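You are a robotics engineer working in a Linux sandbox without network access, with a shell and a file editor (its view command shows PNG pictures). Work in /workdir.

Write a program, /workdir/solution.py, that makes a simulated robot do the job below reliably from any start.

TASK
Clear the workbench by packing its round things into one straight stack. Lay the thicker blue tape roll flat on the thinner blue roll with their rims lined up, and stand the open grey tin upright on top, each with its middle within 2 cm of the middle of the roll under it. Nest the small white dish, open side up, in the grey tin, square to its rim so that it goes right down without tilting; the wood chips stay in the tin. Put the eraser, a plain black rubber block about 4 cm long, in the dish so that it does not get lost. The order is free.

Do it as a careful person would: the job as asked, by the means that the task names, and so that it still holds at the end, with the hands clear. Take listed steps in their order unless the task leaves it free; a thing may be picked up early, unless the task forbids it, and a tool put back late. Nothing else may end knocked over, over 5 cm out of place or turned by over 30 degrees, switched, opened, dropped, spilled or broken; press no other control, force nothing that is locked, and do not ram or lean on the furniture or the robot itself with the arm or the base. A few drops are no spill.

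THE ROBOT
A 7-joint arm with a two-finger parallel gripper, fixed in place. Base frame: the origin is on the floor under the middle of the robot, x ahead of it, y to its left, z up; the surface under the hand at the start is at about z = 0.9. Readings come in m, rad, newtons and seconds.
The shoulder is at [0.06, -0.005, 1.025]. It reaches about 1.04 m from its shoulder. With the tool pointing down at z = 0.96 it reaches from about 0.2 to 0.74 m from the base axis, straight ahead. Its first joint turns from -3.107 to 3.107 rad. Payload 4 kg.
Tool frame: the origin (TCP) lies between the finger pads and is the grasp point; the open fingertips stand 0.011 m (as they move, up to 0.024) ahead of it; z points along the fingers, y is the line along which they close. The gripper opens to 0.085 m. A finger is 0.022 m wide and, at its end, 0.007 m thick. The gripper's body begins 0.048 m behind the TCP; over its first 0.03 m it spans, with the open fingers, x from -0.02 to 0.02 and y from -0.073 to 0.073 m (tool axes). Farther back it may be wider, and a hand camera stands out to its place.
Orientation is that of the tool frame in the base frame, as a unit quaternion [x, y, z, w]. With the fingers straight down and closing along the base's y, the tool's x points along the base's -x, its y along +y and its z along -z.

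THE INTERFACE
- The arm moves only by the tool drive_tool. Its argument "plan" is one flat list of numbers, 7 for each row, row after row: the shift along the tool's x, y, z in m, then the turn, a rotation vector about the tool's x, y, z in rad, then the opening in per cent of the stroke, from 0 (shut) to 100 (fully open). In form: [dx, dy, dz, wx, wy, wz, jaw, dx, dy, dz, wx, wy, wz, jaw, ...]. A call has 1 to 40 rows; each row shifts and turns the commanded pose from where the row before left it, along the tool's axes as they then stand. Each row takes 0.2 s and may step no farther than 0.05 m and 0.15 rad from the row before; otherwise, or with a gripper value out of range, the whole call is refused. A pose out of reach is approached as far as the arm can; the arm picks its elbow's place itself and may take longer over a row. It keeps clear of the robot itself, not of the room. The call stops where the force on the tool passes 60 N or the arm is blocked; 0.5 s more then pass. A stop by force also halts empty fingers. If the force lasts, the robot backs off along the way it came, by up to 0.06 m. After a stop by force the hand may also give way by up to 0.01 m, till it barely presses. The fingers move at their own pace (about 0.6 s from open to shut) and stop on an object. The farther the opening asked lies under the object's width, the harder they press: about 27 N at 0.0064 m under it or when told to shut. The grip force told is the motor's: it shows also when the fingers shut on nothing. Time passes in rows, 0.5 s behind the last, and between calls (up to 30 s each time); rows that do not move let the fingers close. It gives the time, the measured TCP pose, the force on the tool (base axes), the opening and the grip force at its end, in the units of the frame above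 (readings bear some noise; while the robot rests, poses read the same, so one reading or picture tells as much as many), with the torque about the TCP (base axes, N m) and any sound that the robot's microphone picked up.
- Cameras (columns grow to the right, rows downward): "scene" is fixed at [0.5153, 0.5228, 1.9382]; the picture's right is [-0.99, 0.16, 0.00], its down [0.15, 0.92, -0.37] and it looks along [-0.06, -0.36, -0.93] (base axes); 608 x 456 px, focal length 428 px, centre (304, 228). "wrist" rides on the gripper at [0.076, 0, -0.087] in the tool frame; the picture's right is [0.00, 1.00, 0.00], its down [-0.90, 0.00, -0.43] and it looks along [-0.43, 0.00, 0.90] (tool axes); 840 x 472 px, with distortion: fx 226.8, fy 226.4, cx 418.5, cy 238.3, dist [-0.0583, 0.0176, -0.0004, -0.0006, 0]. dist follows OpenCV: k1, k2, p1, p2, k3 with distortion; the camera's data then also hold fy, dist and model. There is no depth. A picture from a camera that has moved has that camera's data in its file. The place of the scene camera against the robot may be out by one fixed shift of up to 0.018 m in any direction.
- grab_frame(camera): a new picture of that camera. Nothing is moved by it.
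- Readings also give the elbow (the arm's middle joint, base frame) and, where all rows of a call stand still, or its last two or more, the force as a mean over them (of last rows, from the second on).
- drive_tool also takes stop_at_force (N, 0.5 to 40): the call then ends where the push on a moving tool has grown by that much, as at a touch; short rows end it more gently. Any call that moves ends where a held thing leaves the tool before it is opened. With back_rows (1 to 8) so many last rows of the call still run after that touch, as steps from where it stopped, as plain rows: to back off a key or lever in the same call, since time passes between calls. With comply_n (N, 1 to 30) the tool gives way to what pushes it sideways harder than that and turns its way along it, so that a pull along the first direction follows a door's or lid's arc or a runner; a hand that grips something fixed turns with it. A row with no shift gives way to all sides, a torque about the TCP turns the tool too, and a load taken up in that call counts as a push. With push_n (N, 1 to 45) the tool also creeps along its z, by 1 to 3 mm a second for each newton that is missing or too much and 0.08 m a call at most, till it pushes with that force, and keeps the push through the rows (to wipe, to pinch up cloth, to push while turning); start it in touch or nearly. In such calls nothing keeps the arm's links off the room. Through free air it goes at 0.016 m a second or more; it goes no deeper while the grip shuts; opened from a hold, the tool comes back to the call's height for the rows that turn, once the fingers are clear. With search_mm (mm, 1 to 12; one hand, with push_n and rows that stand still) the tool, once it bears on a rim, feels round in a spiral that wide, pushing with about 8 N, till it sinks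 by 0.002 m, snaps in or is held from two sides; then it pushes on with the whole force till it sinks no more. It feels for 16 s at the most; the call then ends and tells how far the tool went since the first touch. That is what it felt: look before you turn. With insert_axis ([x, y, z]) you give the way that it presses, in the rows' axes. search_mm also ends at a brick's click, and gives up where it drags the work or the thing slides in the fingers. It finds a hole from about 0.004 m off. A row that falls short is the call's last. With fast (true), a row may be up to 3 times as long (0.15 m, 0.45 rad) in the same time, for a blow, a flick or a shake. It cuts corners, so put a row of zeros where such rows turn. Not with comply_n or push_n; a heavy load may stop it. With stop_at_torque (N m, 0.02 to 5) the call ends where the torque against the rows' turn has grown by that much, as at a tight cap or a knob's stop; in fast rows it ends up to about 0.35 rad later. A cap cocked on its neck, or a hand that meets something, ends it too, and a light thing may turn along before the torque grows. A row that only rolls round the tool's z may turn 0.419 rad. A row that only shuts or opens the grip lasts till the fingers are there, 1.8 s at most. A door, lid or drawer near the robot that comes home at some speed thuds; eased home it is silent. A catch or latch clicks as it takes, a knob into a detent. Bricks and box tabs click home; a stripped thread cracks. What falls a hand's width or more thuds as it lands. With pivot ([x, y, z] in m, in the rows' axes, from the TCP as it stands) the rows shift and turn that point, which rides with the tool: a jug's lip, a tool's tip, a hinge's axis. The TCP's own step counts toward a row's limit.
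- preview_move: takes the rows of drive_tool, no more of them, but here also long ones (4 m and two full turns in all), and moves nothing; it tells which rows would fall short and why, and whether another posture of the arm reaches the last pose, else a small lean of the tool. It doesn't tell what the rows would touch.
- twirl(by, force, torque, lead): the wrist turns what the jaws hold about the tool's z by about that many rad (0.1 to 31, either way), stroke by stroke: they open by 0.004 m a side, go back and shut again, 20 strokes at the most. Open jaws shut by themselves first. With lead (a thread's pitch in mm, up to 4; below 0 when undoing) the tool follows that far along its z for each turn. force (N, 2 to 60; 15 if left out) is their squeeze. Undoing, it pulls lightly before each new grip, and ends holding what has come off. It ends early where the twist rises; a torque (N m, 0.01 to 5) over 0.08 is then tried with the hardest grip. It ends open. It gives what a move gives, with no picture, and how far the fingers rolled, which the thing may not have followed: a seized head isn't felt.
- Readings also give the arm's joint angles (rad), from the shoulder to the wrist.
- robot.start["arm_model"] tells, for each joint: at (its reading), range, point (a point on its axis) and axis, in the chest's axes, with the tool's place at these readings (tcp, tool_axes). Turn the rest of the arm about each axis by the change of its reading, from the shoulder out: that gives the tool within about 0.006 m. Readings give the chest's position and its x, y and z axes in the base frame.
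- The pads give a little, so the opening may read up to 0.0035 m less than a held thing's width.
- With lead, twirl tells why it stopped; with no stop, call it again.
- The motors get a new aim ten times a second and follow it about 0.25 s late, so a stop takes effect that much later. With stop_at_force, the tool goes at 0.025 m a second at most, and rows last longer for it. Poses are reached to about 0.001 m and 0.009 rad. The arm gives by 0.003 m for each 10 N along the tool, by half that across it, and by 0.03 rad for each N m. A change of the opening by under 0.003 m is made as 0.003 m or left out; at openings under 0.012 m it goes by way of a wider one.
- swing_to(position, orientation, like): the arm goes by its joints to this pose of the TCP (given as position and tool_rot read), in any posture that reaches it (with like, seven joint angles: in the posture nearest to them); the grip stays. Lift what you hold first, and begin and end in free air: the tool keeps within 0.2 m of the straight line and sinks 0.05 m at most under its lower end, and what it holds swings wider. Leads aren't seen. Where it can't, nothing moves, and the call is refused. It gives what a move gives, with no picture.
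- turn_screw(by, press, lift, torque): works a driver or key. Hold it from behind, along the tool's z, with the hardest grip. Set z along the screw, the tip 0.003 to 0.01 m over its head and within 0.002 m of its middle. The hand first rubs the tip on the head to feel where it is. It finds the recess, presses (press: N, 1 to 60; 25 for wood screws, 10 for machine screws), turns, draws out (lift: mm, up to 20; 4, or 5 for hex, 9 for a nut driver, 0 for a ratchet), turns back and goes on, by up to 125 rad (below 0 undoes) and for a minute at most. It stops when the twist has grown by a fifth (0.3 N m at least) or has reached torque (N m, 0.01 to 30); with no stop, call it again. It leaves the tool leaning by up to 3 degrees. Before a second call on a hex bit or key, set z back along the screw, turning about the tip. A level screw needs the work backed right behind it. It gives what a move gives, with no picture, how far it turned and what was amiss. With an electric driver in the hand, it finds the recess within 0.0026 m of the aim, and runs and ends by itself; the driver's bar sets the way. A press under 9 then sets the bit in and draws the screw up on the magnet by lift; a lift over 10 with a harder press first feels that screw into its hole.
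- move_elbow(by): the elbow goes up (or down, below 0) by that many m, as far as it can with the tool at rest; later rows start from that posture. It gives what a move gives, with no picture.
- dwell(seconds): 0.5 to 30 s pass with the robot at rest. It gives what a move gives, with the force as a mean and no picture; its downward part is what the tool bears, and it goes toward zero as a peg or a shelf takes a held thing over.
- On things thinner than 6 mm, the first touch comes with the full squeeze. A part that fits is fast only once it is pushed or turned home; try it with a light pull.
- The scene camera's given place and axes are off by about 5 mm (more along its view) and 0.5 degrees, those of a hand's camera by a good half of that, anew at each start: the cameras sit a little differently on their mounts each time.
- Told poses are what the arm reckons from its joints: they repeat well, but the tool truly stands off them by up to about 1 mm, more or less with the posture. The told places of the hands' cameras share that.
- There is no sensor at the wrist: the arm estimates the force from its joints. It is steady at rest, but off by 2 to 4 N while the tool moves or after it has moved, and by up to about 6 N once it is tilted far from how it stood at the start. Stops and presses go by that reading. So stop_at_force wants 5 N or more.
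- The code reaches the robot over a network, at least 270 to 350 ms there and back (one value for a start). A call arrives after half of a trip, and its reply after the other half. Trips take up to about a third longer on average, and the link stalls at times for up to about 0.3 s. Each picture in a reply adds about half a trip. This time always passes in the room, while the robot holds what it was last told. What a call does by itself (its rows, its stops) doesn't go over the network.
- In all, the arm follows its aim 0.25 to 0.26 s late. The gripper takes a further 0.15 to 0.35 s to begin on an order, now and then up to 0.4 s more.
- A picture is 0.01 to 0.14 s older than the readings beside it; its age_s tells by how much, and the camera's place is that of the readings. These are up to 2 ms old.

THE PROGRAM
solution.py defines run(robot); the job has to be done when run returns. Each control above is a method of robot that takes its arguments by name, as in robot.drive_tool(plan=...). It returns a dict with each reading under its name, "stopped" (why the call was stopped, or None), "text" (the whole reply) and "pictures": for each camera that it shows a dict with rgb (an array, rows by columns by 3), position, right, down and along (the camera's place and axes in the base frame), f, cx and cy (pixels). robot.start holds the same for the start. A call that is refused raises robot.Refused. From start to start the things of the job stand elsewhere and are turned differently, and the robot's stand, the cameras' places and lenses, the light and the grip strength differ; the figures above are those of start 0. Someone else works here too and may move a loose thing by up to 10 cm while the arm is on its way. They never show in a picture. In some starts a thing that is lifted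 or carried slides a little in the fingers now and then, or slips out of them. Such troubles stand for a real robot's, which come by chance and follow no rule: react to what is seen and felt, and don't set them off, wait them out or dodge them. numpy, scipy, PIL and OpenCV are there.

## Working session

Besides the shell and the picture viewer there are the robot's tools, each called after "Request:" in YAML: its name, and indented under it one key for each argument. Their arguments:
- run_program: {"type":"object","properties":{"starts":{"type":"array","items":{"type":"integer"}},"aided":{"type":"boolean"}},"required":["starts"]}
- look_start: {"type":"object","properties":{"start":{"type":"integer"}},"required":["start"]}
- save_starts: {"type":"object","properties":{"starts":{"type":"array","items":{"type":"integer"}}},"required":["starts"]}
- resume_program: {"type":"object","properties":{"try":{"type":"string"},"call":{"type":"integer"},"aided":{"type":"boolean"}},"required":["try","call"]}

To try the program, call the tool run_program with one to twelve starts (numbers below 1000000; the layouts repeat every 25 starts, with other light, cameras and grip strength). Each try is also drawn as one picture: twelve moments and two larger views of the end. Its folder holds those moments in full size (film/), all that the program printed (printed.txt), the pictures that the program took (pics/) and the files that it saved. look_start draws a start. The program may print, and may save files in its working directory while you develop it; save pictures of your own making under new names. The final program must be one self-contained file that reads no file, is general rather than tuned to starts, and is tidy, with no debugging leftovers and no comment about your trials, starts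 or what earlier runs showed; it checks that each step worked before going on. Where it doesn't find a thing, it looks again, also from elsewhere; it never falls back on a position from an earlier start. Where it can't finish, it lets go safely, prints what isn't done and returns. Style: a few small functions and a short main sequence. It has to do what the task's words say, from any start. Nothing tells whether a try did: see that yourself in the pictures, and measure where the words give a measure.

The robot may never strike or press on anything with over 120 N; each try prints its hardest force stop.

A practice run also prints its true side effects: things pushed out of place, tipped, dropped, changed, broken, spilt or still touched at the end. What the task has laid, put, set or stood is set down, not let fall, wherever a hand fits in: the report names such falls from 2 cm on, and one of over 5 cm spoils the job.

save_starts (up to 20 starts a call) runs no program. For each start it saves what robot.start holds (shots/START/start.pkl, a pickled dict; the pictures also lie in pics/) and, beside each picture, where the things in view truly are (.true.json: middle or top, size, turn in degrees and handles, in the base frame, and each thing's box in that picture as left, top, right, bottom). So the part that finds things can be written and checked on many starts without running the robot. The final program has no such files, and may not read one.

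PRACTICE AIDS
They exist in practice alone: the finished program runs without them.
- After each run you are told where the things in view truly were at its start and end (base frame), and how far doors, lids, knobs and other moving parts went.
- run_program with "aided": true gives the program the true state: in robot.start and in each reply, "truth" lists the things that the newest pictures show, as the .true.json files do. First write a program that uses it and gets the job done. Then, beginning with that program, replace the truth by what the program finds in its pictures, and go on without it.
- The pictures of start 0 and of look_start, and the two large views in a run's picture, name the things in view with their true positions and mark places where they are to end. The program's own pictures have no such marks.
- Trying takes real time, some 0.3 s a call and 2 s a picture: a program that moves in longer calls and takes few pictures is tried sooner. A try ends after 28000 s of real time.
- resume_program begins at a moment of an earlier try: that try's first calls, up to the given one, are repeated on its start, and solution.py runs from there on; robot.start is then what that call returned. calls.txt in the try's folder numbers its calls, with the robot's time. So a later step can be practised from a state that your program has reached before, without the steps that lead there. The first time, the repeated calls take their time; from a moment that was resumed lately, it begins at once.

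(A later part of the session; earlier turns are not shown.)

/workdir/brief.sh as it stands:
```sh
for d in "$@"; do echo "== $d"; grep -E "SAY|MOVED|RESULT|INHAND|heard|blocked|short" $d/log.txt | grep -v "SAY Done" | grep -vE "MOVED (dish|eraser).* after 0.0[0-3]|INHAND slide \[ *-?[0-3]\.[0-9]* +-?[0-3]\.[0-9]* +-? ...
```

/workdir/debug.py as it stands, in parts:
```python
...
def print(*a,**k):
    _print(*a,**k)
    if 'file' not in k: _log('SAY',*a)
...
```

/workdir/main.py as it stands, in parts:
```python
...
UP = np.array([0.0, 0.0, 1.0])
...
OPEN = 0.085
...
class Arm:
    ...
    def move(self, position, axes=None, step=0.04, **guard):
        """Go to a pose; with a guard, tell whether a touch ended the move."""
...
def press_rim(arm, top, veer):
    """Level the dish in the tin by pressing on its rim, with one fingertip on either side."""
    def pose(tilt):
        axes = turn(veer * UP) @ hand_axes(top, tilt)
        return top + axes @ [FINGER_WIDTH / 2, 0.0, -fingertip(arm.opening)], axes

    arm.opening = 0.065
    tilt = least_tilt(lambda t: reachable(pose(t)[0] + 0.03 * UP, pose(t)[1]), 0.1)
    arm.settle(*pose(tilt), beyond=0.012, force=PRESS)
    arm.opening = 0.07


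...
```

```bash
cd /workdir && python3 - <<'E'
import glob,re,numpy as np
rows=[]
for f in sorted(glob.glob('runs/0[12]*/log.txt')):
    if int(f[5:8])<14: continue
    L=open(f).read().split('\n')
    for i,l in enumerate(L):
        if 'PRESS' in l:
            w=float(re.search(r' w ([\d.]+)',L[i-1]).group(1)); s=float(re.search(r'SETTLE (\S+)',l).group(1))
            t=int(re.search(r'\] t(\d+)',l).group(1))
            j=i-1
            while not ('PRESS' in L[j] or 'LOOSE dish' in L[j]): j-=1
            t0=int(re.search(r'\] t(\d+)',L[j]).group(1))
            rows.append((w*1000,s,t0,t,'LOOSE' in L[j]))
r=np.array(rows); print(len(r)); print(np.histogram(r[:,0],bins=[40,54,58,62,64,66,68,72,76,90]))
print('first press tilt before->after',sorted([(int(a),int(b)) for a,b in r[r[:,4]==1][:,2:4]]))
print('second',sorted([(int(a),int(b)) for a,b in r[r[:,4]==0][:,2:4]]))
E
grep -n "PRESS" runs/0[12]*/log.txt | wc -l
```

```text
75
(array([ 0, 10, 26,  8, 15, 12,  2,  2,  0]), array([40, 54, 58, 62, 64, 66, 68, 72, 76, 90]))
first press tilt before->after [(0, 0), (0, 1), (1, 0), (1, 0), (1, 1), (1, 1), (1, 1), (1, 1), (1, 1), (1, 1), (1, 1), (1, 1), (1, 1), (1, 1), (2, 0), (2, 1), (2, 1), (2, 1), (2, 1), (2, 1), (2, 2), (2, 2), (3, 1), (3, 1), (3, 2), (3, 3), (4, 3), (4, 3), (4, 3), (4, 4), (4, 4), (4, 4), (5, 1), (5, 4)]
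second [(0, 0), (0, 0), (0, 0), (0, 0), (1, 0), (1, 1), (1, 1), (1, 1), (1, 1), (1, 1), (1, 1), (1, 1), (1, 1), (1, 1), (1, 1), (1, 1), (1, 1), (1, 1), (1, 1), (1, 1), (1, 1), (1, 1), (1, 2), (2, 1), (2, 1), (2, 2), (2, 6), (3, 1), (3, 2), (3, 2), (3, 2), (3, 3), (3, 3), (3, 3), (3, 5), (4, 1), (4, 2), (4, 3), (4, 3), (5, 3), (6, 3)]
75
```

```bash
cd /workdir && python3 - <<'E'
s=open('main.py').read()
a="""    arm.opening = 0.065
"""
b="""    arm.opening = 0.067
"""
assert a in s; s=s.replace(a,b)
a="""    arm.opening = 0.07
"""
b="""    arm.opening = min(arm.opening, arm.width)  # fingers that widen down here drag the dish along
    arm.move(arm.position + 0.02 * UP, step=0.005)
    arm.opening = OPEN
"""
assert a in s; s=s.replace(a,b)
open('main.py','w').write(s)
E
cat main.py debug.py > solution.py; cat > press.py <<'E'
import glob,re,sys,numpy as np
rows=[]
for d in sys.argv[1:]:
    L=open(d+'/log.txt').read().split('\n')
    for i,l in enumerate(L):
        if 'PRESS' in l:
            k=i-1
            while ' mv ' not in L[k]: k-=1
            w=float(re.search(r' w ([\d.]+)',L[k]).group(1))
            t=int(re.search(r'\] t(\d+)',l).group(1))
            j=i-1
            while not ('PRESS' in L[j] or 'LOOSE dish' in L[j]): j-=1
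            rows.append((round(w*1000),int(re.search(r'\] t(\d+)',L[j]).group(1)),t))
print(' '.join('%d:%d>%d'%r for r in rows))
E
```

```text
(no output)
```

Request:
run_program:
  starts: [124,125,126,127,128,129,130,131,132,133,136,137]
  aided: true

```text
start 124: the program ran to its end; ended at 786 s after 399 calls; force stops 0; side effects: none; picture: runs/028_start124/film.png
truly, at the start (base frame, m): blue masking tape roll middle [0.516, 0.405, 0.971], turned -45.0 degrees; masking tape middle [0.831, 0.273, 0.912], turned -123.0 degrees; scrap tin middle [0.729, -0.135, 0.93], turned -43.0 degrees; white oil dish middle [0.589, 0.073, 0.918], turned 68.0 degrees; black eraser middle [0.338, 0.627, 0.914], turned -39.0 degrees; fret spacing card middle [0.46, 0.246, 0.902], turned -107.0 degrees; mahogany offcut middle [0.263, 0.317, 0.933], turned -90.0 degrees; blue pencil middle [0.416, 0.356, 0.906], turned -117.0 degrees; inner handscrew handle middle [0.416, 0.425, 0.927], turned to -0.0 degrees (shut 0.0, open 360.0); wooden handscrew clamp middle [0.473, 0.422, 0.925], turned -108.0 degrees; outer handscrew handle middle [0.588, 0.369, 0.926], turned to -0.0 degrees (shut 0.0, open 360.0); handscrew jaw middle [0.525, 0.421, 0.925], turned to -0.0 degrees (shut -12.0, open 38.0); blue bar clamp middle [0.495, -0.014, 0.734], turned -45.0 degrees; spiral notepad middle [0.371, 0.464, 0.905], turned -111.0 degrees
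truly, at the end (base frame, m): blue masking tape roll middle [0.516, 0.405, 0.971], turned -45.0 degrees; masking tape middle [0.831, 0.273, 0.912], turned -123.0 degrees; scrap tin middle [0.729, -0.135, 0.93], turned -43.0 degrees; white oil dish middle [0.589, 0.073, 0.918], turned 68.0 degrees; black eraser middle [0.338, 0.627, 0.914], turned -39.0 degrees
truly, parts that move: inner handscrew handle turns from 0 (shut) to 360 (open) degrees: -0 at the start, -0 to -0 on the way, -0 at the end; outer handscrew handle turns from 0 (shut) to 360 (open) degrees: -0 at the start, -0 to -0 on the way, -0 at the end; handscrew jaw turns from -12 (shut) to 38 (open) degrees: -0 at the start, -0 to -0 on the way, -0 at the end
Setback: the views of the wrist camera do not agree
Setback: cannot find the thin roll
Setback: cannot find the thin roll
Setback: cannot find the thin roll
Setback: cannot find the thin roll
Setback: cannot find the thin roll
Setback: cannot find the thin roll
Setback: cannot find the thin roll
Setback: cannot find the thin roll
Setback: cannot find the thin roll
Setback: cannot find the thin roll
Setback: cannot find the thin roll
Setback: cannot find the thin roll
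Setback: cannot find the thin roll
Setback: cannot find the thin roll
Not done: thick roll to thin roll, eraser to dish, dish to tin, tin to thick roll.

start 125: the program ran to its end; ended at 234 s after 129 calls; force stops 0; side effects: none; picture: runs/028_start125/film.png
truly, at the start (base frame, m): blue masking tape roll middle [0.48, 0.37, 0.971], turned -45.0 degrees; masking tape middle [0.699, 0.198, 0.912], turned 42.0 degrees; scrap tin middle [0.664, -0.084, 0.93], turned -63.0 degrees; white oil dish middle [0.62, 0.041, 0.918], turned 40.0 degrees; black eraser middle [0.303, 0.592, 0.914], turned -39.0 degrees; mahogany offcut middle [0.228, 0.282, 0.933], turned -90.0 degrees; loose ebony fretboard middle [0.268, 0.483, 0.912], turned -132.0 degrees; inner handscrew handle middle [0.38, 0.39, 0.927], turned to -0.0 degrees (shut 0.0, open 360.0); spiral notepad middle [0.336, 0.429, 0.905], turned -111.0 degrees; green bench mat middle [0.247, 0.483, 0.901], turned -45.0 degrees; blue pencil middle [0.381, 0.32, 0.906], turned -117.0 degrees; guitar neck middle [0.04, 0.516, 0.976], turned 63.0 degrees; small glue bottle middle [0.246, 0.52, 0.911], turned -133.0 degrees; wooden handscrew clamp middle [0.438, 0.387, 0.925], turned -108.0 degrees; fret spacing card middle [0.425, 0.211, 0.902], turned -107.0 degrees; handscrew jaw middle [0.49, 0.386, 0.925], turned to -0.0 degrees (shut -12.0, open 38.0)
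truly, at the end (base frame, m): blue masking tape roll middle [0.701, 0.2, 0.949], turned -65.0 degrees; masking tape middle [0.699, 0.198, 0.912], turned 42.0 degrees; scrap tin middle [0.702, 0.196, 1.003], turned -36.0 degrees; white oil dish middle [0.703, 0.196, 1.019], turned 54.0 degrees; black eraser middle [0.703, 0.197, 1.01], turned -161.0 degrees; wood chip middle [0.692, 0.181, 0.981], turned -35.0 degrees; fret spacing card middle [0.425, 0.211, 0.902], turned -107.0 degrees; outer handscrew handle middle [0.553, 0.333, 0.926], turned to -0.0 degrees (shut 0.0, open 360.0); blue pencil middle [0.381, 0.32, 0.906], turned -117.0 degrees; wooden handscrew clamp middle [0.438, 0.387, 0.925], turned -108.0 degrees; handscrew jaw middle [0.49, 0.386, 0.925], turned to -0.0 degrees (shut -12.0, open 38.0); inner handscrew handle middle [0.38, 0.39, 0.927], turned to -0.0 degrees (shut 0.0, open 360.0); mahogany offcut middle [0.228, 0.282, 0.933], turned -90.0 degrees; spiral notepad middle [0.336, 0.429, 0.905], turned -111.0 degrees
truly, parts that move: inner handscrew handle turns from 0 (shut) to 360 (open) degrees: -0 at the start, -0 to -0 on the way, -0 at the end; handscrew jaw turns from -12 (shut) to 38 (open) degrees: -0 at the start, -0 to -0 on the way, -0 at the end; outer handscrew handle turns from 0 (shut) to 360 (open) degrees: -0 at the start, -0 to -0 on the way, -0 at the end; vice jaw slides from 0 (shut) to 130 (open) mm: 14 at the start, 14 to 14 on the way, 14 at the end
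Done.

start 126: the program ran to its end; ended at 214 s after 117 calls; force stops 0; side effects: none; picture: runs/028_start126/film.png
truly, at the start (base frame, m): blue masking tape roll middle [0.48, 0.37, 0.971], turned -45.0 degrees; masking tape middle [0.76, 0.092, 0.912], turned 121.0 degrees; scrap tin middle [0.574, -0.048, 0.93], turned 3.0 degrees; white oil dish middle [0.605, 0.205, 0.918], turned 21.0 degrees; black eraser middle [0.303, 0.592, 0.914], turned -39.0 degrees; wood chip middle [0.575, -0.066, 0.908], turned 3.0 degrees; wood chip middle [0.574, -0.048, 0.908], turned 7.0 degrees; wood chip middle [0.573, -0.03, 0.908], turned 11.0 degrees
truly, at the end (base frame, m): blue masking tape roll middle [0.762, 0.094, 0.949], turned -75.0 degrees; masking tape middle [0.76, 0.091, 0.912], turned 121.0 degrees; scrap tin middle [0.761, 0.087, 1.003], turned 15.0 degrees; white oil dish middle [0.761, 0.087, 1.014], turned 15.0 degrees; black eraser middle [0.761, 0.085, 1.006], turned -165.0 degrees; fret spacing card middle [0.425, 0.211, 0.902], turned -107.0 degrees; outer handscrew handle middle [0.553, 0.333, 0.926], turned to -0.0 degrees (shut 0.0, open 360.0); blue pencil middle [0.381, 0.32, 0.906], turned -117.0 degrees; handscrew jaw middle [0.49, 0.386, 0.925], turned to -0.0 degrees (shut -12.0, open 38.0); wooden handscrew clamp middle [0.438, 0.387, 0.925], turned -108.0 degrees; mahogany offcut middle [0.228, 0.282, 0.933], turned -90.0 degrees; inner handscrew handle middle [0.38, 0.39, 0.927], turned to 0.0 degrees (shut 0.0, open 360.0)
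truly, parts that move: outer handscrew handle turns from 0 (shut) to 360 (open) degrees: -0 at the start, -0 to -0 on the way, -0 at the end; handscrew jaw turns from -12 (shut) to 38 (open) degrees: -0 at the start, -0 to -0 on the way, -0 at the end; blue bar clamp jaw slides from 0 (shut) to 420 (open) mm: 0 at the start, 0 to 0 on the way, 0 at the end; blue bar clamp handle turns from 0 (shut) to 360 (open) degrees: -0 at the start, -0 to -0 on the way, -0 at the end; inner handscrew handle turns from 0 (shut) to 360 (open) degrees: -0 at the start, -0 to -0 on the way, 0 at the end; grey bar clamp handle turns from 0 (shut) to 360 (open) degrees: 0 at the start, 0 to 0 on the way, 0 at the end; grey bar clamp jaw slides from 0 (shut) to 420 (open) mm: 0 at the start, 0 to 0 on the way, 0 at the end
Done.

start 127: the program ran to its end; ended at 247 s after 141 calls; force stops 0; side effects: none; picture: runs/028_start127/film.png
truly, at the start (base frame, m): blue masking tape roll middle [0.48, 0.37, 0.971], turned -45.0 degrees; masking tape middle [0.718, 0.227, 0.912], turned -136.0 degrees; scrap tin middle [0.574, -0.102, 0.93], turned 104.0 degrees; white oil dish middle [0.527, 0.05, 0.918], turned 23.0 degrees; black eraser middle [0.303, 0.592, 0.914], turned -39.0 degrees; fret spacing card middle [0.425, 0.211, 0.902], turned -107.0 degrees; blue pencil middle [0.381, 0.32, 0.906], turned -117.0 degrees; outer handscrew handle middle [0.553, 0.333, 0.926], turned to -0.0 degrees (shut 0.0, open 360.0); wooden handscrew clamp middle [0.438, 0.387, 0.925], turned -108.0 degrees; mahogany offcut middle [0.228, 0.282, 0.933], turned -90.0 degrees; inner handscrew handle middle [0.38, 0.39, 0.927], turned to -0.0 degrees (shut 0.0, open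 360.0); handscrew jaw middle [0.49, 0.386, 0.925], turned to -0.0 degrees (shut -12.0, open 38.0); spiral notepad middle [0.336, 0.429, 0.905], turned -111.0 degrees; wood chip middle [0.557, -0.106, 0.908], turned 112.0 degrees; wood chip middle [0.574, -0.102, 0.908], turned 108.0 degrees; wood chip middle [0.592, -0.097, 0.908], turned 104.0 degrees
truly, at the end (base frame, m): blue masking tape roll middle [0.719, 0.231, 0.949], turned -65.0 degrees; masking tape middle [0.718, 0.227, 0.912], turned -136.0 degrees; scrap tin middle [0.722, 0.226, 1.003], turned 133.0 degrees; white oil dish middle [0.721, 0.227, 1.014], turned 30.0 degrees; black eraser middle [0.72, 0.227, 1.006], turned -167.0 degrees; fret spacing card middle [0.425, 0.211, 0.902], turned -107.0 degrees; outer handscrew handle middle [0.553, 0.333, 0.926], turned to -0.0 degrees (shut 0.0, open 360.0); blue pencil middle [0.381, 0.32, 0.906], turned -117.0 degrees; wooden handscrew clamp middle [0.438, 0.387, 0.925], turned -108.0 degrees; handscrew jaw middle [0.49, 0.386, 0.925], turned to -0.0 degrees (shut -12.0, open 38.0); inner handscrew handle middle [0.38, 0.39, 0.927], turned to 0.0 degrees (shut 0.0, open 360.0); mahogany offcut middle [0.228, 0.282, 0.933], turned -90.0 degrees; spiral notepad middle [0.336, 0.429, 0.905], turned -111.0 degrees
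truly, parts that move: outer handscrew handle turns from 0 (shut) to 360 (open) degrees: -0 at the start, -0 to -0 on the way, -0 at the end; inner handscrew handle turns from 0 (shut) to 360 (open) degrees: -0 at the start, -0 to -0 on the way, 0 at the end; handscrew jaw turns from -12 (shut) to 38 (open) degrees: -0 at the start, -0 to -0 on the way, -0 at the end; blue bar clamp pad slides from 0 (shut) to 25 (open) mm: -0 at the start, -0 to -0 on the way, -0 at the end; blue bar clamp jaw slides from 0 (shut) to 420 (open) mm: 0 at the start, 0 to 0 on the way, 0 at the end; blue bar clamp handle turns from 0 (shut) to 360 (open) degrees: -0 at the start, -0 to -0 on the way, -0 at the end; grey bar clamp pad slides from 0 (shut) to 25 (open) mm: 0 at the start, 0 to 0 on the way, 0 at the end; grey bar clamp handle turns from 0 (shut) to 360 (open) degrees: 0 at the start, 0 to 0 on the way, 0 at the end
Done.

start 128: the program ran to its end; ended at 220 s after 119 calls; force stops 0; side effects: none; picture: runs/028_start128/film.png
truly, at the start (base frame, m): blue masking tape roll middle [0.445, 0.405, 0.971], turned -45.0 degrees; masking tape middle [0.585, 0.184, 0.912], turned 29.0 degrees; scrap tin middle [0.732, -0.032, 0.93], turned 10.0 degrees; white oil dish middle [0.496, -0.001, 0.918], turned 3.0 degrees; black eraser middle [0.268, 0.627, 0.914], turned -39.0 degrees; mahogany offcut middle [0.193, 0.317, 0.933], turned -90.0 degrees; loose ebony fretboard middle [0.233, 0.518, 0.912], turned -132.0 degrees; inner handscrew handle middle [0.345, 0.425, 0.927], turned to -0.0 degrees (shut 0.0, open 360.0); spiral notepad middle [0.301, 0.464, 0.905], turned -111.0 degrees; green bench mat middle [0.212, 0.519, 0.901], turned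 -45.0 degrees; blue pencil middle [0.346, 0.356, 0.906], turned -117.0 degrees; guitar neck middle [0.005, 0.551, 0.976], turned 63.0 degrees; small glue bottle middle [0.211, 0.555, 0.911], turned -133.0 degrees; wooden handscrew clamp middle [0.402, 0.422, 0.925], turned -108.0 degrees; fret spacing card middle [0.389, 0.246, 0.902], turned -107.0 degrees; handscrew jaw middle [0.455, 0.421, 0.925], turned to -0.0 degrees (shut -12.0, open 38.0)
truly, at the end (base frame, m): blue masking tape roll middle [0.585, 0.184, 0.949], turned -66.0 degrees; masking tape middle [0.585, 0.184, 0.912], turned 29.0 degrees; scrap tin middle [0.587, 0.176, 1.003], turned 32.0 degrees; white oil dish middle [0.587, 0.176, 1.019], turned 21.0 degrees; black eraser middle [0.589, 0.176, 1.01], turned -161.0 degrees; fret spacing card middle [0.389, 0.246, 0.902], turned -107.0 degrees; outer handscrew handle middle [0.518, 0.369, 0.926], turned to -0.0 degrees (shut 0.0, open 360.0); blue pencil middle [0.346, 0.356, 0.906], turned -117.0 degrees; handscrew jaw middle [0.455, 0.421, 0.925], turned to -0.0 degrees (shut -12.0, open 38.0); wooden handscrew clamp middle [0.402, 0.422, 0.925], turned -108.0 degrees; inner handscrew handle middle [0.345, 0.425, 0.927], turned to -0.0 degrees (shut 0.0, open 360.0); mahogany offcut middle [0.193, 0.317, 0.933], turned -90.0 degrees
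truly, parts that move: inner handscrew handle turns from 0 (shut) to 360 (open) degrees: -0 at the start, -0 to -0 on the way, -0 at the end; handscrew jaw turns from -12 (shut) to 38 (open) degrees: -0 at the start, -0 to -0 on the way, -0 at the end; outer handscrew handle turns from 0 (shut) to 360 (open) degrees: -0 at the start, -0 to -0 on the way, -0 at the end
Done.

start 129: the program ran to its end; ended at 241 s after 137 calls; force stops 0; side effects: none; picture: runs/028_start129/film.png
truly, at the start (base frame, m): blue masking tape roll middle [0.445, 0.405, 0.971], turned -45.0 degrees; masking tape middle [0.601, 0.194, 0.912], turned -148.0 degrees; scrap tin middle [0.696, -0.1, 0.93], turned -147.0 degrees; white oil dish middle [0.52, 0.06, 0.918], turned 101.0 degrees; black eraser middle [0.268, 0.627, 0.914], turned -39.0 degrees; fret spacing card middle [0.389, 0.246, 0.902], turned -107.0 degrees; mahogany offcut middle [0.193, 0.317, 0.933], turned -90.0 degrees; blue pencil middle [0.346, 0.356, 0.906], turned -117.0 degrees; outer handscrew handle middle [0.518, 0.369, 0.926], turned to -0.0 degrees (shut 0.0, open 360.0); wooden handscrew clamp middle [0.402, 0.422, 0.925], turned -108.0 degrees; inner handscrew handle middle [0.345, 0.425, 0.927], turned to -0.0 degrees (shut 0.0, open 360.0); handscrew jaw middle [0.455, 0.421, 0.925], turned to -0.0 degrees (shut -12.0, open 38.0)
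truly, at the end (base frame, m): blue masking tape roll middle [0.601, 0.194, 0.949], turned -67.0 degrees; masking tape middle [0.601, 0.194, 0.912], turned -148.0 degrees; scrap tin middle [0.603, 0.187, 1.003], turned -118.0 degrees; white oil dish middle [0.603, 0.188, 1.014], turned 113.0 degrees; black eraser middle [0.602, 0.189, 1.005], turned -161.0 degrees; fret spacing card middle [0.389, 0.246, 0.902], turned -107.0 degrees; outer handscrew handle middle [0.518, 0.369, 0.926], turned to -0.0 degrees (shut 0.0, open 360.0); blue pencil middle [0.346, 0.356, 0.906], turned -117.0 degrees; handscrew jaw middle [0.455, 0.421, 0.925], turned to -0.0 degrees (shut -12.0, open 38.0); wooden handscrew clamp middle [0.402, 0.422, 0.925], turned -108.0 degrees; inner handscrew handle middle [0.345, 0.425, 0.927], turned to 0.0 degrees (shut 0.0, open 360.0); mahogany offcut middle [0.193, 0.317, 0.933], turned -90.0 degrees
truly, parts that move: outer handscrew handle turns from 0 (shut) to 360 (open) degrees: -0 at the start, -0 to -0 on the way, -0 at the end; inner handscrew handle turns from 0 (shut) to 360 (open) degrees: -0 at the start, -0 to -0 on the way, 0 at the end; handscrew jaw turns from -12 (shut) to 38 (open) degrees: -0 at the start, -0 to -0 on the way, -0 at the end; blue bar clamp pad slides from 0 (shut) to 25 (open) mm: -0 at the start, -0 to -0 on the way, -0 at the end; blue bar clamp jaw slides from 0 (shut) to 420 (open) mm: 0 at the start, 0 to 0 on the way, 0 at the end; blue bar clamp handle turns from 0 (shut) to 360 (open) degrees: -0 at the start, -0 to -0 on the way, -0 at the end
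Done.

start 130: the program ran to its end; ended at 225 s after 121 calls; force stops 0; side effects: none; picture: runs/028_start130/film.png
truly, at the start (base frame, m): blue masking tape roll middle [0.48, 0.37, 0.971], turned -45.0 degrees; masking tape middle [0.786, 0.058, 0.912], turned -65.0 degrees; scrap tin middle [0.672, -0.025, 0.93], turned -172.0 degrees; white oil dish middle [0.643, 0.17, 0.918], turned -33.0 degrees; black eraser middle [0.303, 0.592, 0.914], turned -39.0 degrees; fret spacing card middle [0.425, 0.211, 0.902], turned -107.0 degrees; wood chip middle [0.674, -0.043, 0.908], turned -164.0 degrees; wood chip middle [0.672, -0.025, 0.908], turned -168.0 degrees; wood chip middle [0.669, -0.007, 0.908], turned -172.0 degrees; blue bar clamp pad middle [0.521, -0.11, 0.747], slid to -0.0 (shut 0.0, open 0.025); mahogany offcut middle [0.228, 0.282, 0.933], turned -90.0 degrees; blue bar clamp middle [0.46, -0.049, 0.734], turned -45.0 degrees
truly, at the end (base frame, m): blue masking tape roll middle [0.787, 0.059, 0.949], turned -75.0 degrees; masking tape middle [0.786, 0.058, 0.912], turned -65.0 degrees; scrap tin middle [0.788, 0.054, 1.003], turned -166.0 degrees; white oil dish middle [0.787, 0.053, 1.018], turned -45.0 degrees; black eraser middle [0.785, 0.052, 1.01], turned -175.0 degrees; fret spacing card middle [0.425, 0.211, 0.902], turned -107.0 degrees; outer handscrew handle middle [0.553, 0.333, 0.926], turned to -0.0 degrees (shut 0.0, open 360.0); blue pencil middle [0.381, 0.32, 0.906], turned -117.0 degrees; handscrew jaw middle [0.49, 0.386, 0.925], turned to -0.0 degrees (shut -12.0, open 38.0); wooden handscrew clamp middle [0.438, 0.387, 0.925], turned -108.0 degrees
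truly, parts that move: blue bar clamp pad slides from 0 (shut) to 25 (open) mm: -0 at the start, -0 to -0 on the way, -0 at the end; outer handscrew handle turns from 0 (shut) to 360 (open) degrees: -0 at the start, -0 to -0 on the way, -0 at the end; handscrew jaw turns from -12 (shut) to 38 (open) degrees: -0 at the start, -0 to -0 on the way, -0 at the end; blue bar clamp jaw slides from 0 (shut) to 420 (open) mm: 0 at the start, 0 to 0 on the way, 0 at the end; blue bar clamp handle turns from 0 (shut) to 360 (open) degrees: -0 at the start, -0 to -0 on the way, -0 at the end; inner handscrew handle turns from 0 (shut) to 360 (open) degrees: -0 at the start, -0 to -0 on the way, 0 at the end
Done.

start 131: the program ran to its end; ended at 230 s after 121 calls; force stops 0; side effects: none; picture: runs/028_start131/film.png
truly, at the start (base frame, m): blue masking tape roll middle [0.516, 0.405, 0.971], turned -45.0 degrees; masking tape middle [0.758, 0.34, 0.912], turned -92.0 degrees; scrap tin middle [0.711, -0.157, 0.93], turned -58.0 degrees; white oil dish middle [0.568, 0.05, 0.918], turned 104.0 degrees; black eraser middle [0.338, 0.627, 0.914], turned -39.0 degrees; mahogany offcut middle [0.263, 0.317, 0.933], turned -90.0 degrees; inner handscrew handle middle [0.416, 0.425, 0.927], turned to -0.0 degrees (shut 0.0, open 360.0); loose ebony fretboard middle [0.303, 0.518, 0.912], turned -132.0 degrees; blue pencil middle [0.416, 0.356, 0.906], turned -117.0 degrees; spiral notepad middle [0.371, 0.464, 0.905], turned -111.0 degrees; green bench mat middle [0.282, 0.519, 0.901], turned -45.0 degrees; guitar neck middle [0.076, 0.552, 0.976], turned 63.0 degrees; fret spacing card middle [0.46, 0.246, 0.902], turned -107.0 degrees;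 wooden handscrew clamp middle [0.473, 0.422, 0.925], turned -108.0 degrees; small glue bottle middle [0.281, 0.555, 0.911], turned -133.0 degrees; handscrew jaw middle [0.525, 0.421, 0.925], turned to -0.0 degrees (shut -12.0, open 38.0)
truly, at the end (base frame, m): blue masking tape roll middle [0.762, 0.34, 0.949], turned -59.0 degrees; masking tape middle [0.758, 0.34, 0.912], turned -92.0 degrees; scrap tin middle [0.765, 0.334, 1.003], turned -19.0 degrees; white oil dish middle [0.765, 0.334, 1.018], turned 130.0 degrees; black eraser middle [0.766, 0.332, 1.009], turned -148.0 degrees; fret spacing card middle [0.46, 0.246, 0.902], turned -107.0 degrees; blue pencil middle [0.416, 0.356, 0.906], turned -117.0 degrees; outer handscrew handle middle [0.588, 0.369, 0.926], turned to 0.0 degrees (shut 0.0, open 360.0); mahogany offcut middle [0.263, 0.317, 0.933], turned -90.0 degrees; wooden handscrew clamp middle [0.473, 0.422, 0.925], turned -108.0 degrees; inner handscrew handle middle [0.416, 0.425, 0.927], turned to -0.0 degrees (shut 0.0, open 360.0); handscrew jaw middle [0.525, 0.421, 0.925], turned to 0.0 degrees (shut -12.0, open 38.0); spiral notepad middle [0.371, 0.464, 0.905], turned -111.0 degrees
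truly, parts that move: inner handscrew handle turns from 0 (shut) to 360 (open) degrees: -0 at the start, -0 to -0 on the way, -0 at the end; handscrew jaw turns from -12 (shut) to 38 (open) degrees: -0 at the start, -0 to -0 on the way, 0 at the end; outer handscrew handle turns from 0 (shut) to 360 (open) degrees: -0 at the start, -0 to -0 on the way, 0 at the end
Done.

start 132: the program ran to its end; ended at 220 s after 119 calls; force stops 0; side effects: none; picture: runs/028_start132/film.png
truly, at the start (base frame, m): blue masking tape roll middle [0.48, 0.37, 0.971], turned -45.0 degrees; masking tape middle [0.691, 0.308, 0.912], turned -52.0 degrees; scrap tin middle [0.794, 0.082, 0.93], turned -115.0 degrees; white oil dish middle [0.585, -0.007, 0.918], turned -112.0 degrees; black eraser middle [0.303, 0.592, 0.914], turned -39.0 degrees; fret spacing card middle [0.425, 0.211, 0.902], turned -107.0 degrees
truly, at the end (base frame, m): blue masking tape roll middle [0.691, 0.312, 0.949], turned -57.0 degrees; masking tape middle [0.691, 0.308, 0.912], turned -52.0 degrees; scrap tin middle [0.693, 0.308, 1.003], turned -95.0 degrees; white oil dish middle [0.693, 0.308, 1.018], turned -86.0 degrees; black eraser middle [0.692, 0.307, 1.01], turned -153.0 degrees; fret spacing card middle [0.425, 0.211, 0.902], turned -107.0 degrees; outer handscrew handle middle [0.553, 0.333, 0.926], turned to -0.0 degrees (shut 0.0, open 360.0); blue pencil middle [0.381, 0.32, 0.906], turned -117.0 degrees; wooden handscrew clamp middle [0.438, 0.387, 0.925], turned -108.0 degrees; handscrew jaw middle [0.49, 0.386, 0.925], turned to -0.0 degrees (shut -12.0, open 38.0); inner handscrew handle middle [0.38, 0.39, 0.927], turned to 0.0 degrees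 (shut 0.0, open 360.0); mahogany offcut middle [0.228, 0.282, 0.933], turned -90.0 degrees; spiral notepad middle [0.336, 0.429, 0.905], turned -111.0 degrees; loose ebony fretboard middle [0.268, 0.483, 0.912], turned -132.0 degrees
truly, parts that move: outer handscrew handle turns from 0 (shut) to 360 (open) degrees: -0 at the start, -0 to -0 on the way, -0 at the end; handscrew jaw turns from -12 (shut) to 38 (open) degrees: -0 at the start, -0 to -0 on the way, -0 at the end; inner handscrew handle turns from 0 (shut) to 360 (open) degrees: -0 at the start, -0 to -0 on the way, 0 at the end
Done.

start 133: the program ran to its end; ended at 211 s after 117 calls; force stops 0; side effects: none; picture: runs/028_start133/film.png
truly, at the start (base frame, m): blue masking tape roll middle [0.48, 0.37, 0.971], turned -45.0 degrees; masking tape middle [0.793, 0.195, 0.912], turned 116.0 degrees; scrap tin middle [0.653, -0.102, 0.93], turned 108.0 degrees; white oil dish middle [0.503, -0.016, 0.918], turned -85.0 degrees; black eraser middle [0.303, 0.592, 0.914], turned -39.0 degrees; fret spacing card middle [0.425, 0.211, 0.902], turned -107.0 degrees; outer handscrew handle middle [0.553, 0.333, 0.926], turned to -0.0 degrees (shut 0.0, open 360.0); blue pencil middle [0.381, 0.32, 0.906], turned -117.0 degrees; wooden handscrew clamp middle [0.438, 0.387, 0.925], turned -108.0 degrees; handscrew jaw middle [0.49, 0.386, 0.925], turned to -0.0 degrees (shut -12.0, open 38.0); inner handscrew handle middle [0.38, 0.39, 0.927], turned to -0.0 degrees (shut 0.0, open 360.0); mahogany offcut middle [0.228, 0.282, 0.933], turned -90.0 degrees; spiral notepad middle [0.336, 0.429, 0.905], turned -111.0 degrees; wood chip middle [0.636, -0.108, 0.908],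 turned 116.0 degrees; wood chip middle [0.653, -0.102, 0.908], turned 112.0 degrees; wood chip middle [0.67, -0.097, 0.908], turned 108.0 degrees
truly, at the end (base frame, m): blue masking tape roll middle [0.795, 0.196, 0.949], turned -65.0 degrees; masking tape middle [0.793, 0.195, 0.912], turned 116.0 degrees; scrap tin middle [0.794, 0.189, 1.003], turned 137.0 degrees; white oil dish middle [0.794, 0.189, 1.018], turned -58.0 degrees; black eraser middle [0.794, 0.187, 1.01], turned -156.0 degrees; fret spacing card middle [0.425, 0.211, 0.902], turned -107.0 degrees; outer handscrew handle middle [0.553, 0.333, 0.926], turned to -0.0 degrees (shut 0.0, open 360.0); blue pencil middle [0.381, 0.32, 0.906], turned -117.0 degrees; handscrew jaw middle [0.49, 0.386, 0.925], turned to -0.0 degrees (shut -12.0, open 38.0); wooden handscrew clamp middle [0.438, 0.387, 0.925], turned -108.0 degrees; inner handscrew handle middle [0.38, 0.39, 0.927], turned to 0.0 degrees (shut 0.0, open 360.0); mahogany offcut middle [0.228, 0.282, 0.933], turned -90.0 degrees
truly, parts that move: outer handscrew handle turns from 0 (shut) to 360 (open) degrees: -0 at the start, -0 to -0 on the way, -0 at the end; handscrew jaw turns from -12 (shut) to 38 (open) degrees: -0 at the start, -0 to -0 on the way, -0 at the end; inner handscrew handle turns from 0 (shut) to 360 (open) degrees: -0 at the start, -0 to -0 on the way, 0 at the end
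Done.

start 136: the program ran to its end; ended at 317 s after 175 calls; force stops 0; side effects: none; picture: runs/028_start136/film.png
truly, at the start (base frame, m): blue masking tape roll middle [0.511, -0.339, 0.971], turned -135.0 degrees; masking tape middle [0.255, -0.714, 0.912], turned 27.0 degrees; scrap tin middle [0.05, -0.583, 0.93], turned 15.0 degrees; white oil dish middle [0.218, -0.423, 0.918], turned -86.0 degrees; black eraser middle [0.733, -0.162, 0.914], turned -129.0 degrees; fret spacing card middle [0.352, -0.283, 0.902], turned 163.0 degrees; mahogany offcut middle [0.423, -0.087, 0.933], turned -180.0 degrees; blue pencil middle [0.462, -0.24, 0.906], turned 153.0 degrees; wooden handscrew clamp middle [0.528, -0.296, 0.925], turned 162.0 degrees; inner handscrew handle middle [0.531, -0.239, 0.927], turned to -0.0 degrees (shut 0.0, open 360.0); outer handscrew handle middle [0.475, -0.412, 0.926], turned to -0.0 degrees (shut 0.0, open 360.0); handscrew jaw middle [0.527, -0.349, 0.925], turned to -0.0 degrees (shut -12.0, open 38.0); spiral notepad middle [0.57, -0.195, 0.905], turned 159.0 degrees; loose ebony fretboard middle [0.624, -0.127, 0.912], turned 138.0 degrees; green bench mat middle [0.625, -0.106, 0.901], turned -135.0 degrees
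truly, at the end (base frame, m): blue masking tape roll middle [0.256, -0.719, 0.949], turned -172.0 degrees; masking tape middle [0.254, -0.714, 0.912], turned 26.0 degrees; scrap tin middle [0.249, -0.721, 1.003], turned 29.0 degrees; white oil dish middle [0.249, -0.72, 1.015], turned -99.0 degrees; black eraser middle [0.248, -0.721, 1.006], turned 97.0 degrees; fret spacing card middle [0.352, -0.283, 0.902], turned 163.0 degrees; outer handscrew handle middle [0.475, -0.412, 0.926], turned to -0.0 degrees (shut 0.0, open 360.0)
truly, parts that move: inner handscrew handle turns from 0 (shut) to 360 (open) degrees: -0 at the start, -0 to -0 on the way, -0 at the end; outer handscrew handle turns from 0 (shut) to 360 (open) degrees: -0 at the start, -0 to -0 on the way, -0 at the end; handscrew jaw turns from -12 (shut) to 38 (open) degrees: -0 at the start, -0 to -0 on the way, -0 at the end; vice jaw slides from 0 (shut) to 130 (open) mm: 14 at the start, 14 to 14 on the way, 14 at the end; vice screw turns from 0 (shut) to 360 (open) degrees: 0 at the start, 0 to 0 on the way, 0 at the end; vice tommy bar slides from 0 (shut) to 160 (open) mm: -0 at the start, -0 to -0 on the way, -0 at the end
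Done.

start 137: the program ran to its end; ended at 224 s after 117 calls; force stops 0; side effects: none; picture: runs/028_start137/film.png
truly, at the start (base frame, m): blue masking tape roll middle [0.48, 0.441, 0.971], turned -45.0 degrees; masking tape middle [0.822, 0.263, 0.912], turned -4.0 degrees; scrap tin middle [0.736, -0.029, 0.93], turned -153.0 degrees; white oil dish middle [0.704, 0.169, 0.918], turned -84.0 degrees; black eraser middle [0.303, 0.663, 0.914], turned -39.0 degrees; fret spacing card middle [0.425, 0.281, 0.902], turned -107.0 degrees; mahogany offcut middle [0.228, 0.352, 0.933], turned -90.0 degrees; blue pencil middle [0.381, 0.391, 0.906], turned -117.0 degrees; inner handscrew handle middle [0.38, 0.461, 0.927], turned to -0.0 degrees (shut 0.0, open 360.0); wooden handscrew clamp middle [0.438, 0.458, 0.925], turned -108.0 degrees; handscrew jaw middle [0.49, 0.456, 0.925], turned to -0.0 degrees (shut -12.0, open 38.0); outer handscrew handle middle [0.553, 0.404, 0.926], turned to -0.0 degrees (shut 0.0, open 360.0); spiral notepad middle [0.336, 0.499, 0.905], turned -111.0 degrees; loose ebony fretboard middle [0.268, 0.554, 0.912], turned -132.0 degrees; green bench mat middle [0.247, 0.554, 0.901], turned -45.0 degrees; small glue bottle middle [0.246, 0.591, 0.911], turned -133.0 degrees
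truly, at the end (base frame, m): blue masking tape roll middle [0.823, 0.264, 0.949], turned -68.0 degrees; masking tape middle [0.822, 0.263, 0.912], turned -4.0 degrees; scrap tin middle [0.826, 0.26, 1.003], turned -135.0 degrees; white oil dish middle [0.825, 0.261, 1.013], turned -84.0 degrees; black eraser middle [0.825, 0.26, 1.005], turned -165.0 degrees; fret spacing card middle [0.425, 0.281, 0.902], turned -107.0 degrees; outer handscrew handle middle [0.553, 0.404, 0.926], turned to -0.0 degrees (shut 0.0, open 360.0); blue pencil middle [0.381, 0.391, 0.906], turned -117.0 degrees; wooden handscrew clamp middle [0.438, 0.458, 0.925], turned -108.0 degrees; handscrew jaw middle [0.49, 0.456, 0.925], turned to -0.0 degrees (shut -12.0, open 38.0); mahogany offcut middle [0.228, 0.352, 0.933], turned -90.0 degrees; inner handscrew handle middle [0.38, 0.461, 0.927], turned to 0.0 degrees (shut 0.0, open 360.0)
truly, parts that move: inner handscrew handle turns from 0 (shut) to 360 (open) degrees: -0 at the start, -0 to -0 on the way, 0 at the end; handscrew jaw turns from -12 (shut) to 38 (open) degrees: -0 at the start, -0 to -0 on the way, -0 at the end; outer handscrew handle turns from 0 (shut) to 360 (open) degrees: -0 at the start, -0 to -0 on the way, -0 at the end
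Done.
```

```bash
cd /workdir && grep -v " mv " runs/028_start124/log.txt | head -48 | sed 's/  */ /g; s/\[ /[/g' | cut -c1-150; bash brief.sh runs/028_start1{25,26,27,28,29,30,31,32,33,36,37}; python3 press.py runs/028*; grep -h CALIB runs/02[0-8]*/log.txt | sed 's/.*CALIB//; s/  */ /g' | tr '\n' ' '
```

```text
 8.4 swing [0.5 0.1 0.3 1.1 -0. 2. 0.1] None
 14.5 fit thick roll moved [0.5 0.1 -3.9] err [312.5 -129.4 -50.9] share 1.00
 14.5 FOUND thick roll [0.8285 0.2756 0.9441] err [312.5 -129.4 -50.9] calls 5
 29.7 fit thick roll moved [-6.7 -2. -3.5] err [305.8 -131.4 -54.4] share 1.00
 29.7 fit thick roll moved [-0.1 0. -0.6] err [312.4 -129.4 -51.5] share 1.00
 29.7 fit thick roll moved [0.1 -5.3 -0.9] err [312.6 -134.7 -51.8] share 0.97
 29.7 fit thick roll moved [-6.7 -2.3 0.8] err [305.9 -131.7 -50.1] share 0.97
 32.0 fit thick roll moved [1.5 0.2 -4.1] err [312.5 -129.2 -51.1] share 0.99
 32.0 FOUND thick roll [0.8285 0.2758 0.9439] err [312.5 -129.2 -51.1] calls 2
 47.4 fit thick roll moved [-6.5 -2.4 -3. ] err [306.1 -131.6 -54.2] share 0.99
 47.4 fit thick roll moved [-0.1 -0.1 0.1] err [312.4 -129.3 -51. ] share 1.00
 47.4 fit thick roll moved [0.4 -5.6 -0.7] err [312.9 -134.8 -51.9] share 0.98
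 47.4 fit thick roll moved [-6.4 -2.5 1. ] err [306.1 -131.7 -50.1] share 0.93
 49.8 fit thick roll moved [1.6 -0.2 -4.2] err [312.6 -129.3 -51.2] share 1.00
 49.8 FOUND thick roll [0.8286 0.2757 0.9438] err [312.6 -129.3 -51.2] calls 2
 65.2 fit thick roll moved [-6.6 -2.2 -3.2] err [306. -131.5 -54.4] share 1.00
 65.2 fit thick roll moved [-0.1 0.1 -0.4] err [312.5 -129.2 -51.6] share 1.00
 65.2 fit thick roll moved [0.2 -5.4 -0.3] err [312.8 -134.7 -51.6] share 0.97
 65.2 fit thick roll moved [-6.5 -2.1 1.2] err [306.1 -131.4 -50. ] share 0.94
 65.2 SAY Setback: the views of the wrist camera do not agree
 70.0 swing [0.6 0.1 0.3 1.1 -0. 2. 0.1] None
 73.0 fit thick roll moved [1.8 -0.1 -4.2] err [312.9 -129.5 -51.2] share 0.98
 73.0 FOUND thick roll [0.8289 0.2755 0.9438] err [312.9 -129.5 -51.2] calls 2
 88.5 fit thick roll moved [-6.9 -2.1 -3.3] err [306. -131.6 -54.5] share 1.00
 88.5 fit thick roll moved [-0.3 -0. -0.1] err [312.6 -129.5 -51.4] share 1.00
 88.5 fit thick roll moved [0.1 -5.4 -0.6] err [312.9 -134.9 -51.8] share 0.98
 88.5 fit thick roll moved [-6.8 -2.1 0.6] err [306.1 -131.6 -50.7] share 0.93
 88.5 CALIB [3.1 -4.6 16.5]
 93.8 fit thin roll moved [-1.5 1.9 -4. ] err [-328.5 138.9 -3.5] share 0.27
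 97.6 fit thin roll moved [2.5 0.2 -10.7] err [3. 1.2 -10.2] share 0.99
105.8 fit thin roll moved [2.2 1.6 -11. ] err [3.2 1.1 -10.5] share 1.00
112.3 fit thin roll moved [2.2 1.4 -9.1] err [-298.1 132.7 -8.6] share 0.21
116.0 fit thin roll moved [2.5 0.4 -10.7] err [2.6 1.1 -10.2] share 0.99
132.2 SAY Setback: cannot find the thin roll
137.1 swing [-1.2 0.1 0.3 1. -0.1 2. 0.1] None
146.4 fit thin roll moved [-3.1 -5.9 -4.1] err [-328.6 137.1 -3.6] share 0.27
149.6 fit thin roll moved [2.6 0.3 -10.7] err [3.1 1.3 -10.2] share 0.99
156.3 fit thin roll moved [2.6 1.6 -10.8] err [2.6 1.1 -10.3] share 0.99
163.0 fit thin roll moved [1. -0.5 -4.5] err [-299.9 132.2 -4. ] share 0.19
166.7 fit thin roll moved [3.3 1.3 -10.8] err [2.9 1.1 -10.3] share 1.00
183.4 SAY Setback: cannot find the thin roll
188.0 swing [-1.2 0.2 0.3 1. -0. 2. 0.1] None
197.4 fit thin roll moved [4.3 -2. -20.2] err [-294.2 130.5 -19.7] share 0.18
200.6 fit thin roll moved [2.7 0.4 -10.6] err [3.2 1.4 -10.1] share 0.99
207.5 fit thin roll moved [3.5 1.8 -10.6] err [3. 1.3 -10.1] share 1.00
213.2 fit thin roll moved [0.4 -1.5 -7.1] err [-299.4 130.3 -6.6] share 0.24
216.9 fit thin roll moved [2.9 0.1 -10.8] err [3. 0.8 -10.3] share 1.00
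233.1 SAY Setback: cannot find the thin roll
== runs/028_start125
198.9 MOVED tin [0.659, -0.086, 0.93] [0.654, -0.08, 0.93] tilt 0 tcp before 0.055 after 0.070
198.9 MOVED dish [0.66, -0.087, 0.945] [0.655, -0.08, 0.946] tilt 1 tcp before 0.040 after 0.055
198.9 MOVED eraser [0.66, -0.086, 0.937] [0.655, -0.079, 0.937] tilt 1 tcp before 0.048 after 0.063
233.4 RESULT thick roll [2. 2. 37.] t0 tin [1. -4. 54.] t0 dish [1. 0. 16.] t1 eraser [0. 1. -9.] t1
== runs/028_start126
213.7 RESULT thick roll [2. 3. 37.] t0 tin [-1. -7. 54.] t0 dish [0. 0. 11.] t1 eraser [0. -2. -8.] t1
== runs/028_start127
247.1 RESULT thick roll [1. 4. 37.] t0 tin [3. -5. 54.] t0 dish [-1. 1. 11.] t2 eraser [-1. 0. -8.] t2
== runs/028_start128
219.4 RESULT thick roll [0. 0. 37.] t0 tin [2. -8. 54.] t0 dish [0. 0. 16.] t0 eraser [2. 0. -9.] t0
== runs/028_start129
204.9 MOVED tin [0.698, -0.103, 0.93] [0.703, -0.109, 0.93] tilt 0 tcp before 0.050 after 0.067
204.9 MOVED dish [0.698, -0.102, 0.94] [0.703, -0.108, 0.94] tilt 4 tcp before 0.040 after 0.057
204.9 MOVED eraser [0.698, -0.1, 0.932] [0.702, -0.106, 0.932] tilt 4 tcp before 0.048 after 0.065
240.4 RESULT thick roll [0. 0. 37.] t0 tin [2. -7. 54.] t0 dish [0. 1. 11.] t4 eraser [-1. 1. -9.] t4
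== runs/028_start130
225.2 RESULT thick roll [1. 1. 37.] t0 tin [1. -5. 54.] t0 dish [-1. -1. 15.] t2 eraser [-2. -1. -8.] t2
== runs/028_start131
 64.8 INHAND slide [2.2 3.1 -2.6] thick roll [0.761, 0.341, 0.956] t8
 67.0 MOVED thick roll [0.761, 0.341, 0.956] [0.762, 0.34, 0.949] tilt 0 tcp before 0.050 after 0.051
229.4 RESULT thick roll [4. 0. 37.] t0 tin [3. -6. 54.] t0 dish [0. 0. 15.] t2 eraser [1. -2. -9.] t2
== runs/028_start132
220.1 RESULT thick roll [0. 4. 37.] t0 tin [2. -4. 54.] t0 dish [0. 0. 15.] t0 eraser [-1. -1. -8.] t0
== runs/028_start133
210.9 RESULT thick roll [2. 1. 37.] t0 tin [-1. -7. 54.] t0 dish [0. 0. 15.] t1 eraser [0. -2. -8.] t1
== runs/028_start136
 66.3 INHAND slide [1.3 -3.2 -0.5] thick roll [0.257, -0.718, 0.959] t11
 67.8 MOVED thick roll [0.257, -0.718, 0.959] [0.256, -0.719, 0.949] tilt 0 tcp before 0.048 after 0.048
316.9 RESULT thick roll [2. -5. 37.] t0 tin [-7. -2. 54.] t0 dish [0. 1. 12.] t1 eraser [-1. -1. -9.] t1
== runs/028_start137
 67.2 INHAND slide [1.5 1.4 -0.1] thick roll [0.823, 0.265, 0.954] t5
214.2 INHAND slide [-1.2 0. -3.3] tin [0.824, 0.259, 1.006] t6
223.7 RESULT thick roll [1. 1. 37.] t0 tin [3. -4. 54.] t2 dish [-1. 1. 10.] t1 eraser [0. -1. -8.] t1
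58:1>1 58:1>1 59:2>1 58:1>1 64:3>3 64:3>2 65:1>1 64:1>0 64:4>4 58:4>4 66:4>3 63:3>2 71:3>2 70:2>2 71:1>0 71:0>0 64:3>1 64:1>1 64:2>1 64:1>1 62:7>4 67:4>3
 [2.1 0.4 2.4]  [-1. 0.6 -2. ]  [-0.6 -0.4 -6.5]  [-0. -0.6 -0.4]  [0.1 1. 2.3]  [-0.4 2.8 -0.5]  [1.3 0.5 4.9]  [ 1.3 1.3 -3.9]  [ 1.4 0.7 -0.5]  [ 0.9 -1.6 0.2]  [-1.5 2.1 4.5]  [-1.9 0.8 1.1]  [0.6 4. 4.5]  [ 3.3 0.4 -1.9]  [ 1.4 0.8 -0.9]  [ 0.6 2.1 -3.7]  [ 0.7 1.6 -0. ]  [-0. -0.5 -3.7]  [ 3.1 2.7 -2. ]  [-0.1 3.4 -0.4]  [-3.6 0.2 -2.7]  [0.1 3. 2.7]  [-0.7 4.1 -0.1]  [-0.9 0.5 -0.3]  [ 0.9 1.2 -5.4]  [2.3 0. 2.6]  [ 0.2 -0.9 3.4]  [-2.4 0.4 1.4]  [ 0.1 -0. -0.7]  [-2.6 1.3 1.7]  [1.8 0.8 0.1]  [-0.9 2.1 0.2]  [0.4 1.5 6.5]  [ 1.5 2.1 -6.3]  [ 3.1 -4.6 16.5]  [ 1.2 -0.6 -5.3]  [3. 1.1 1.4]  [-1.7 1.1 -1.6]  [ 0.6 3.2 -2.1]  [-1.6 -0.8 -2.7]  [-1.1 2.2 1.8]  [-1.1 -0.8 -1.3]  [ 0.8 0.5 -6.1]  [1.7 1.7 1.2]  [-3.6 0.1 1.2]  [ 2.5 1.2 -2. ] 
```

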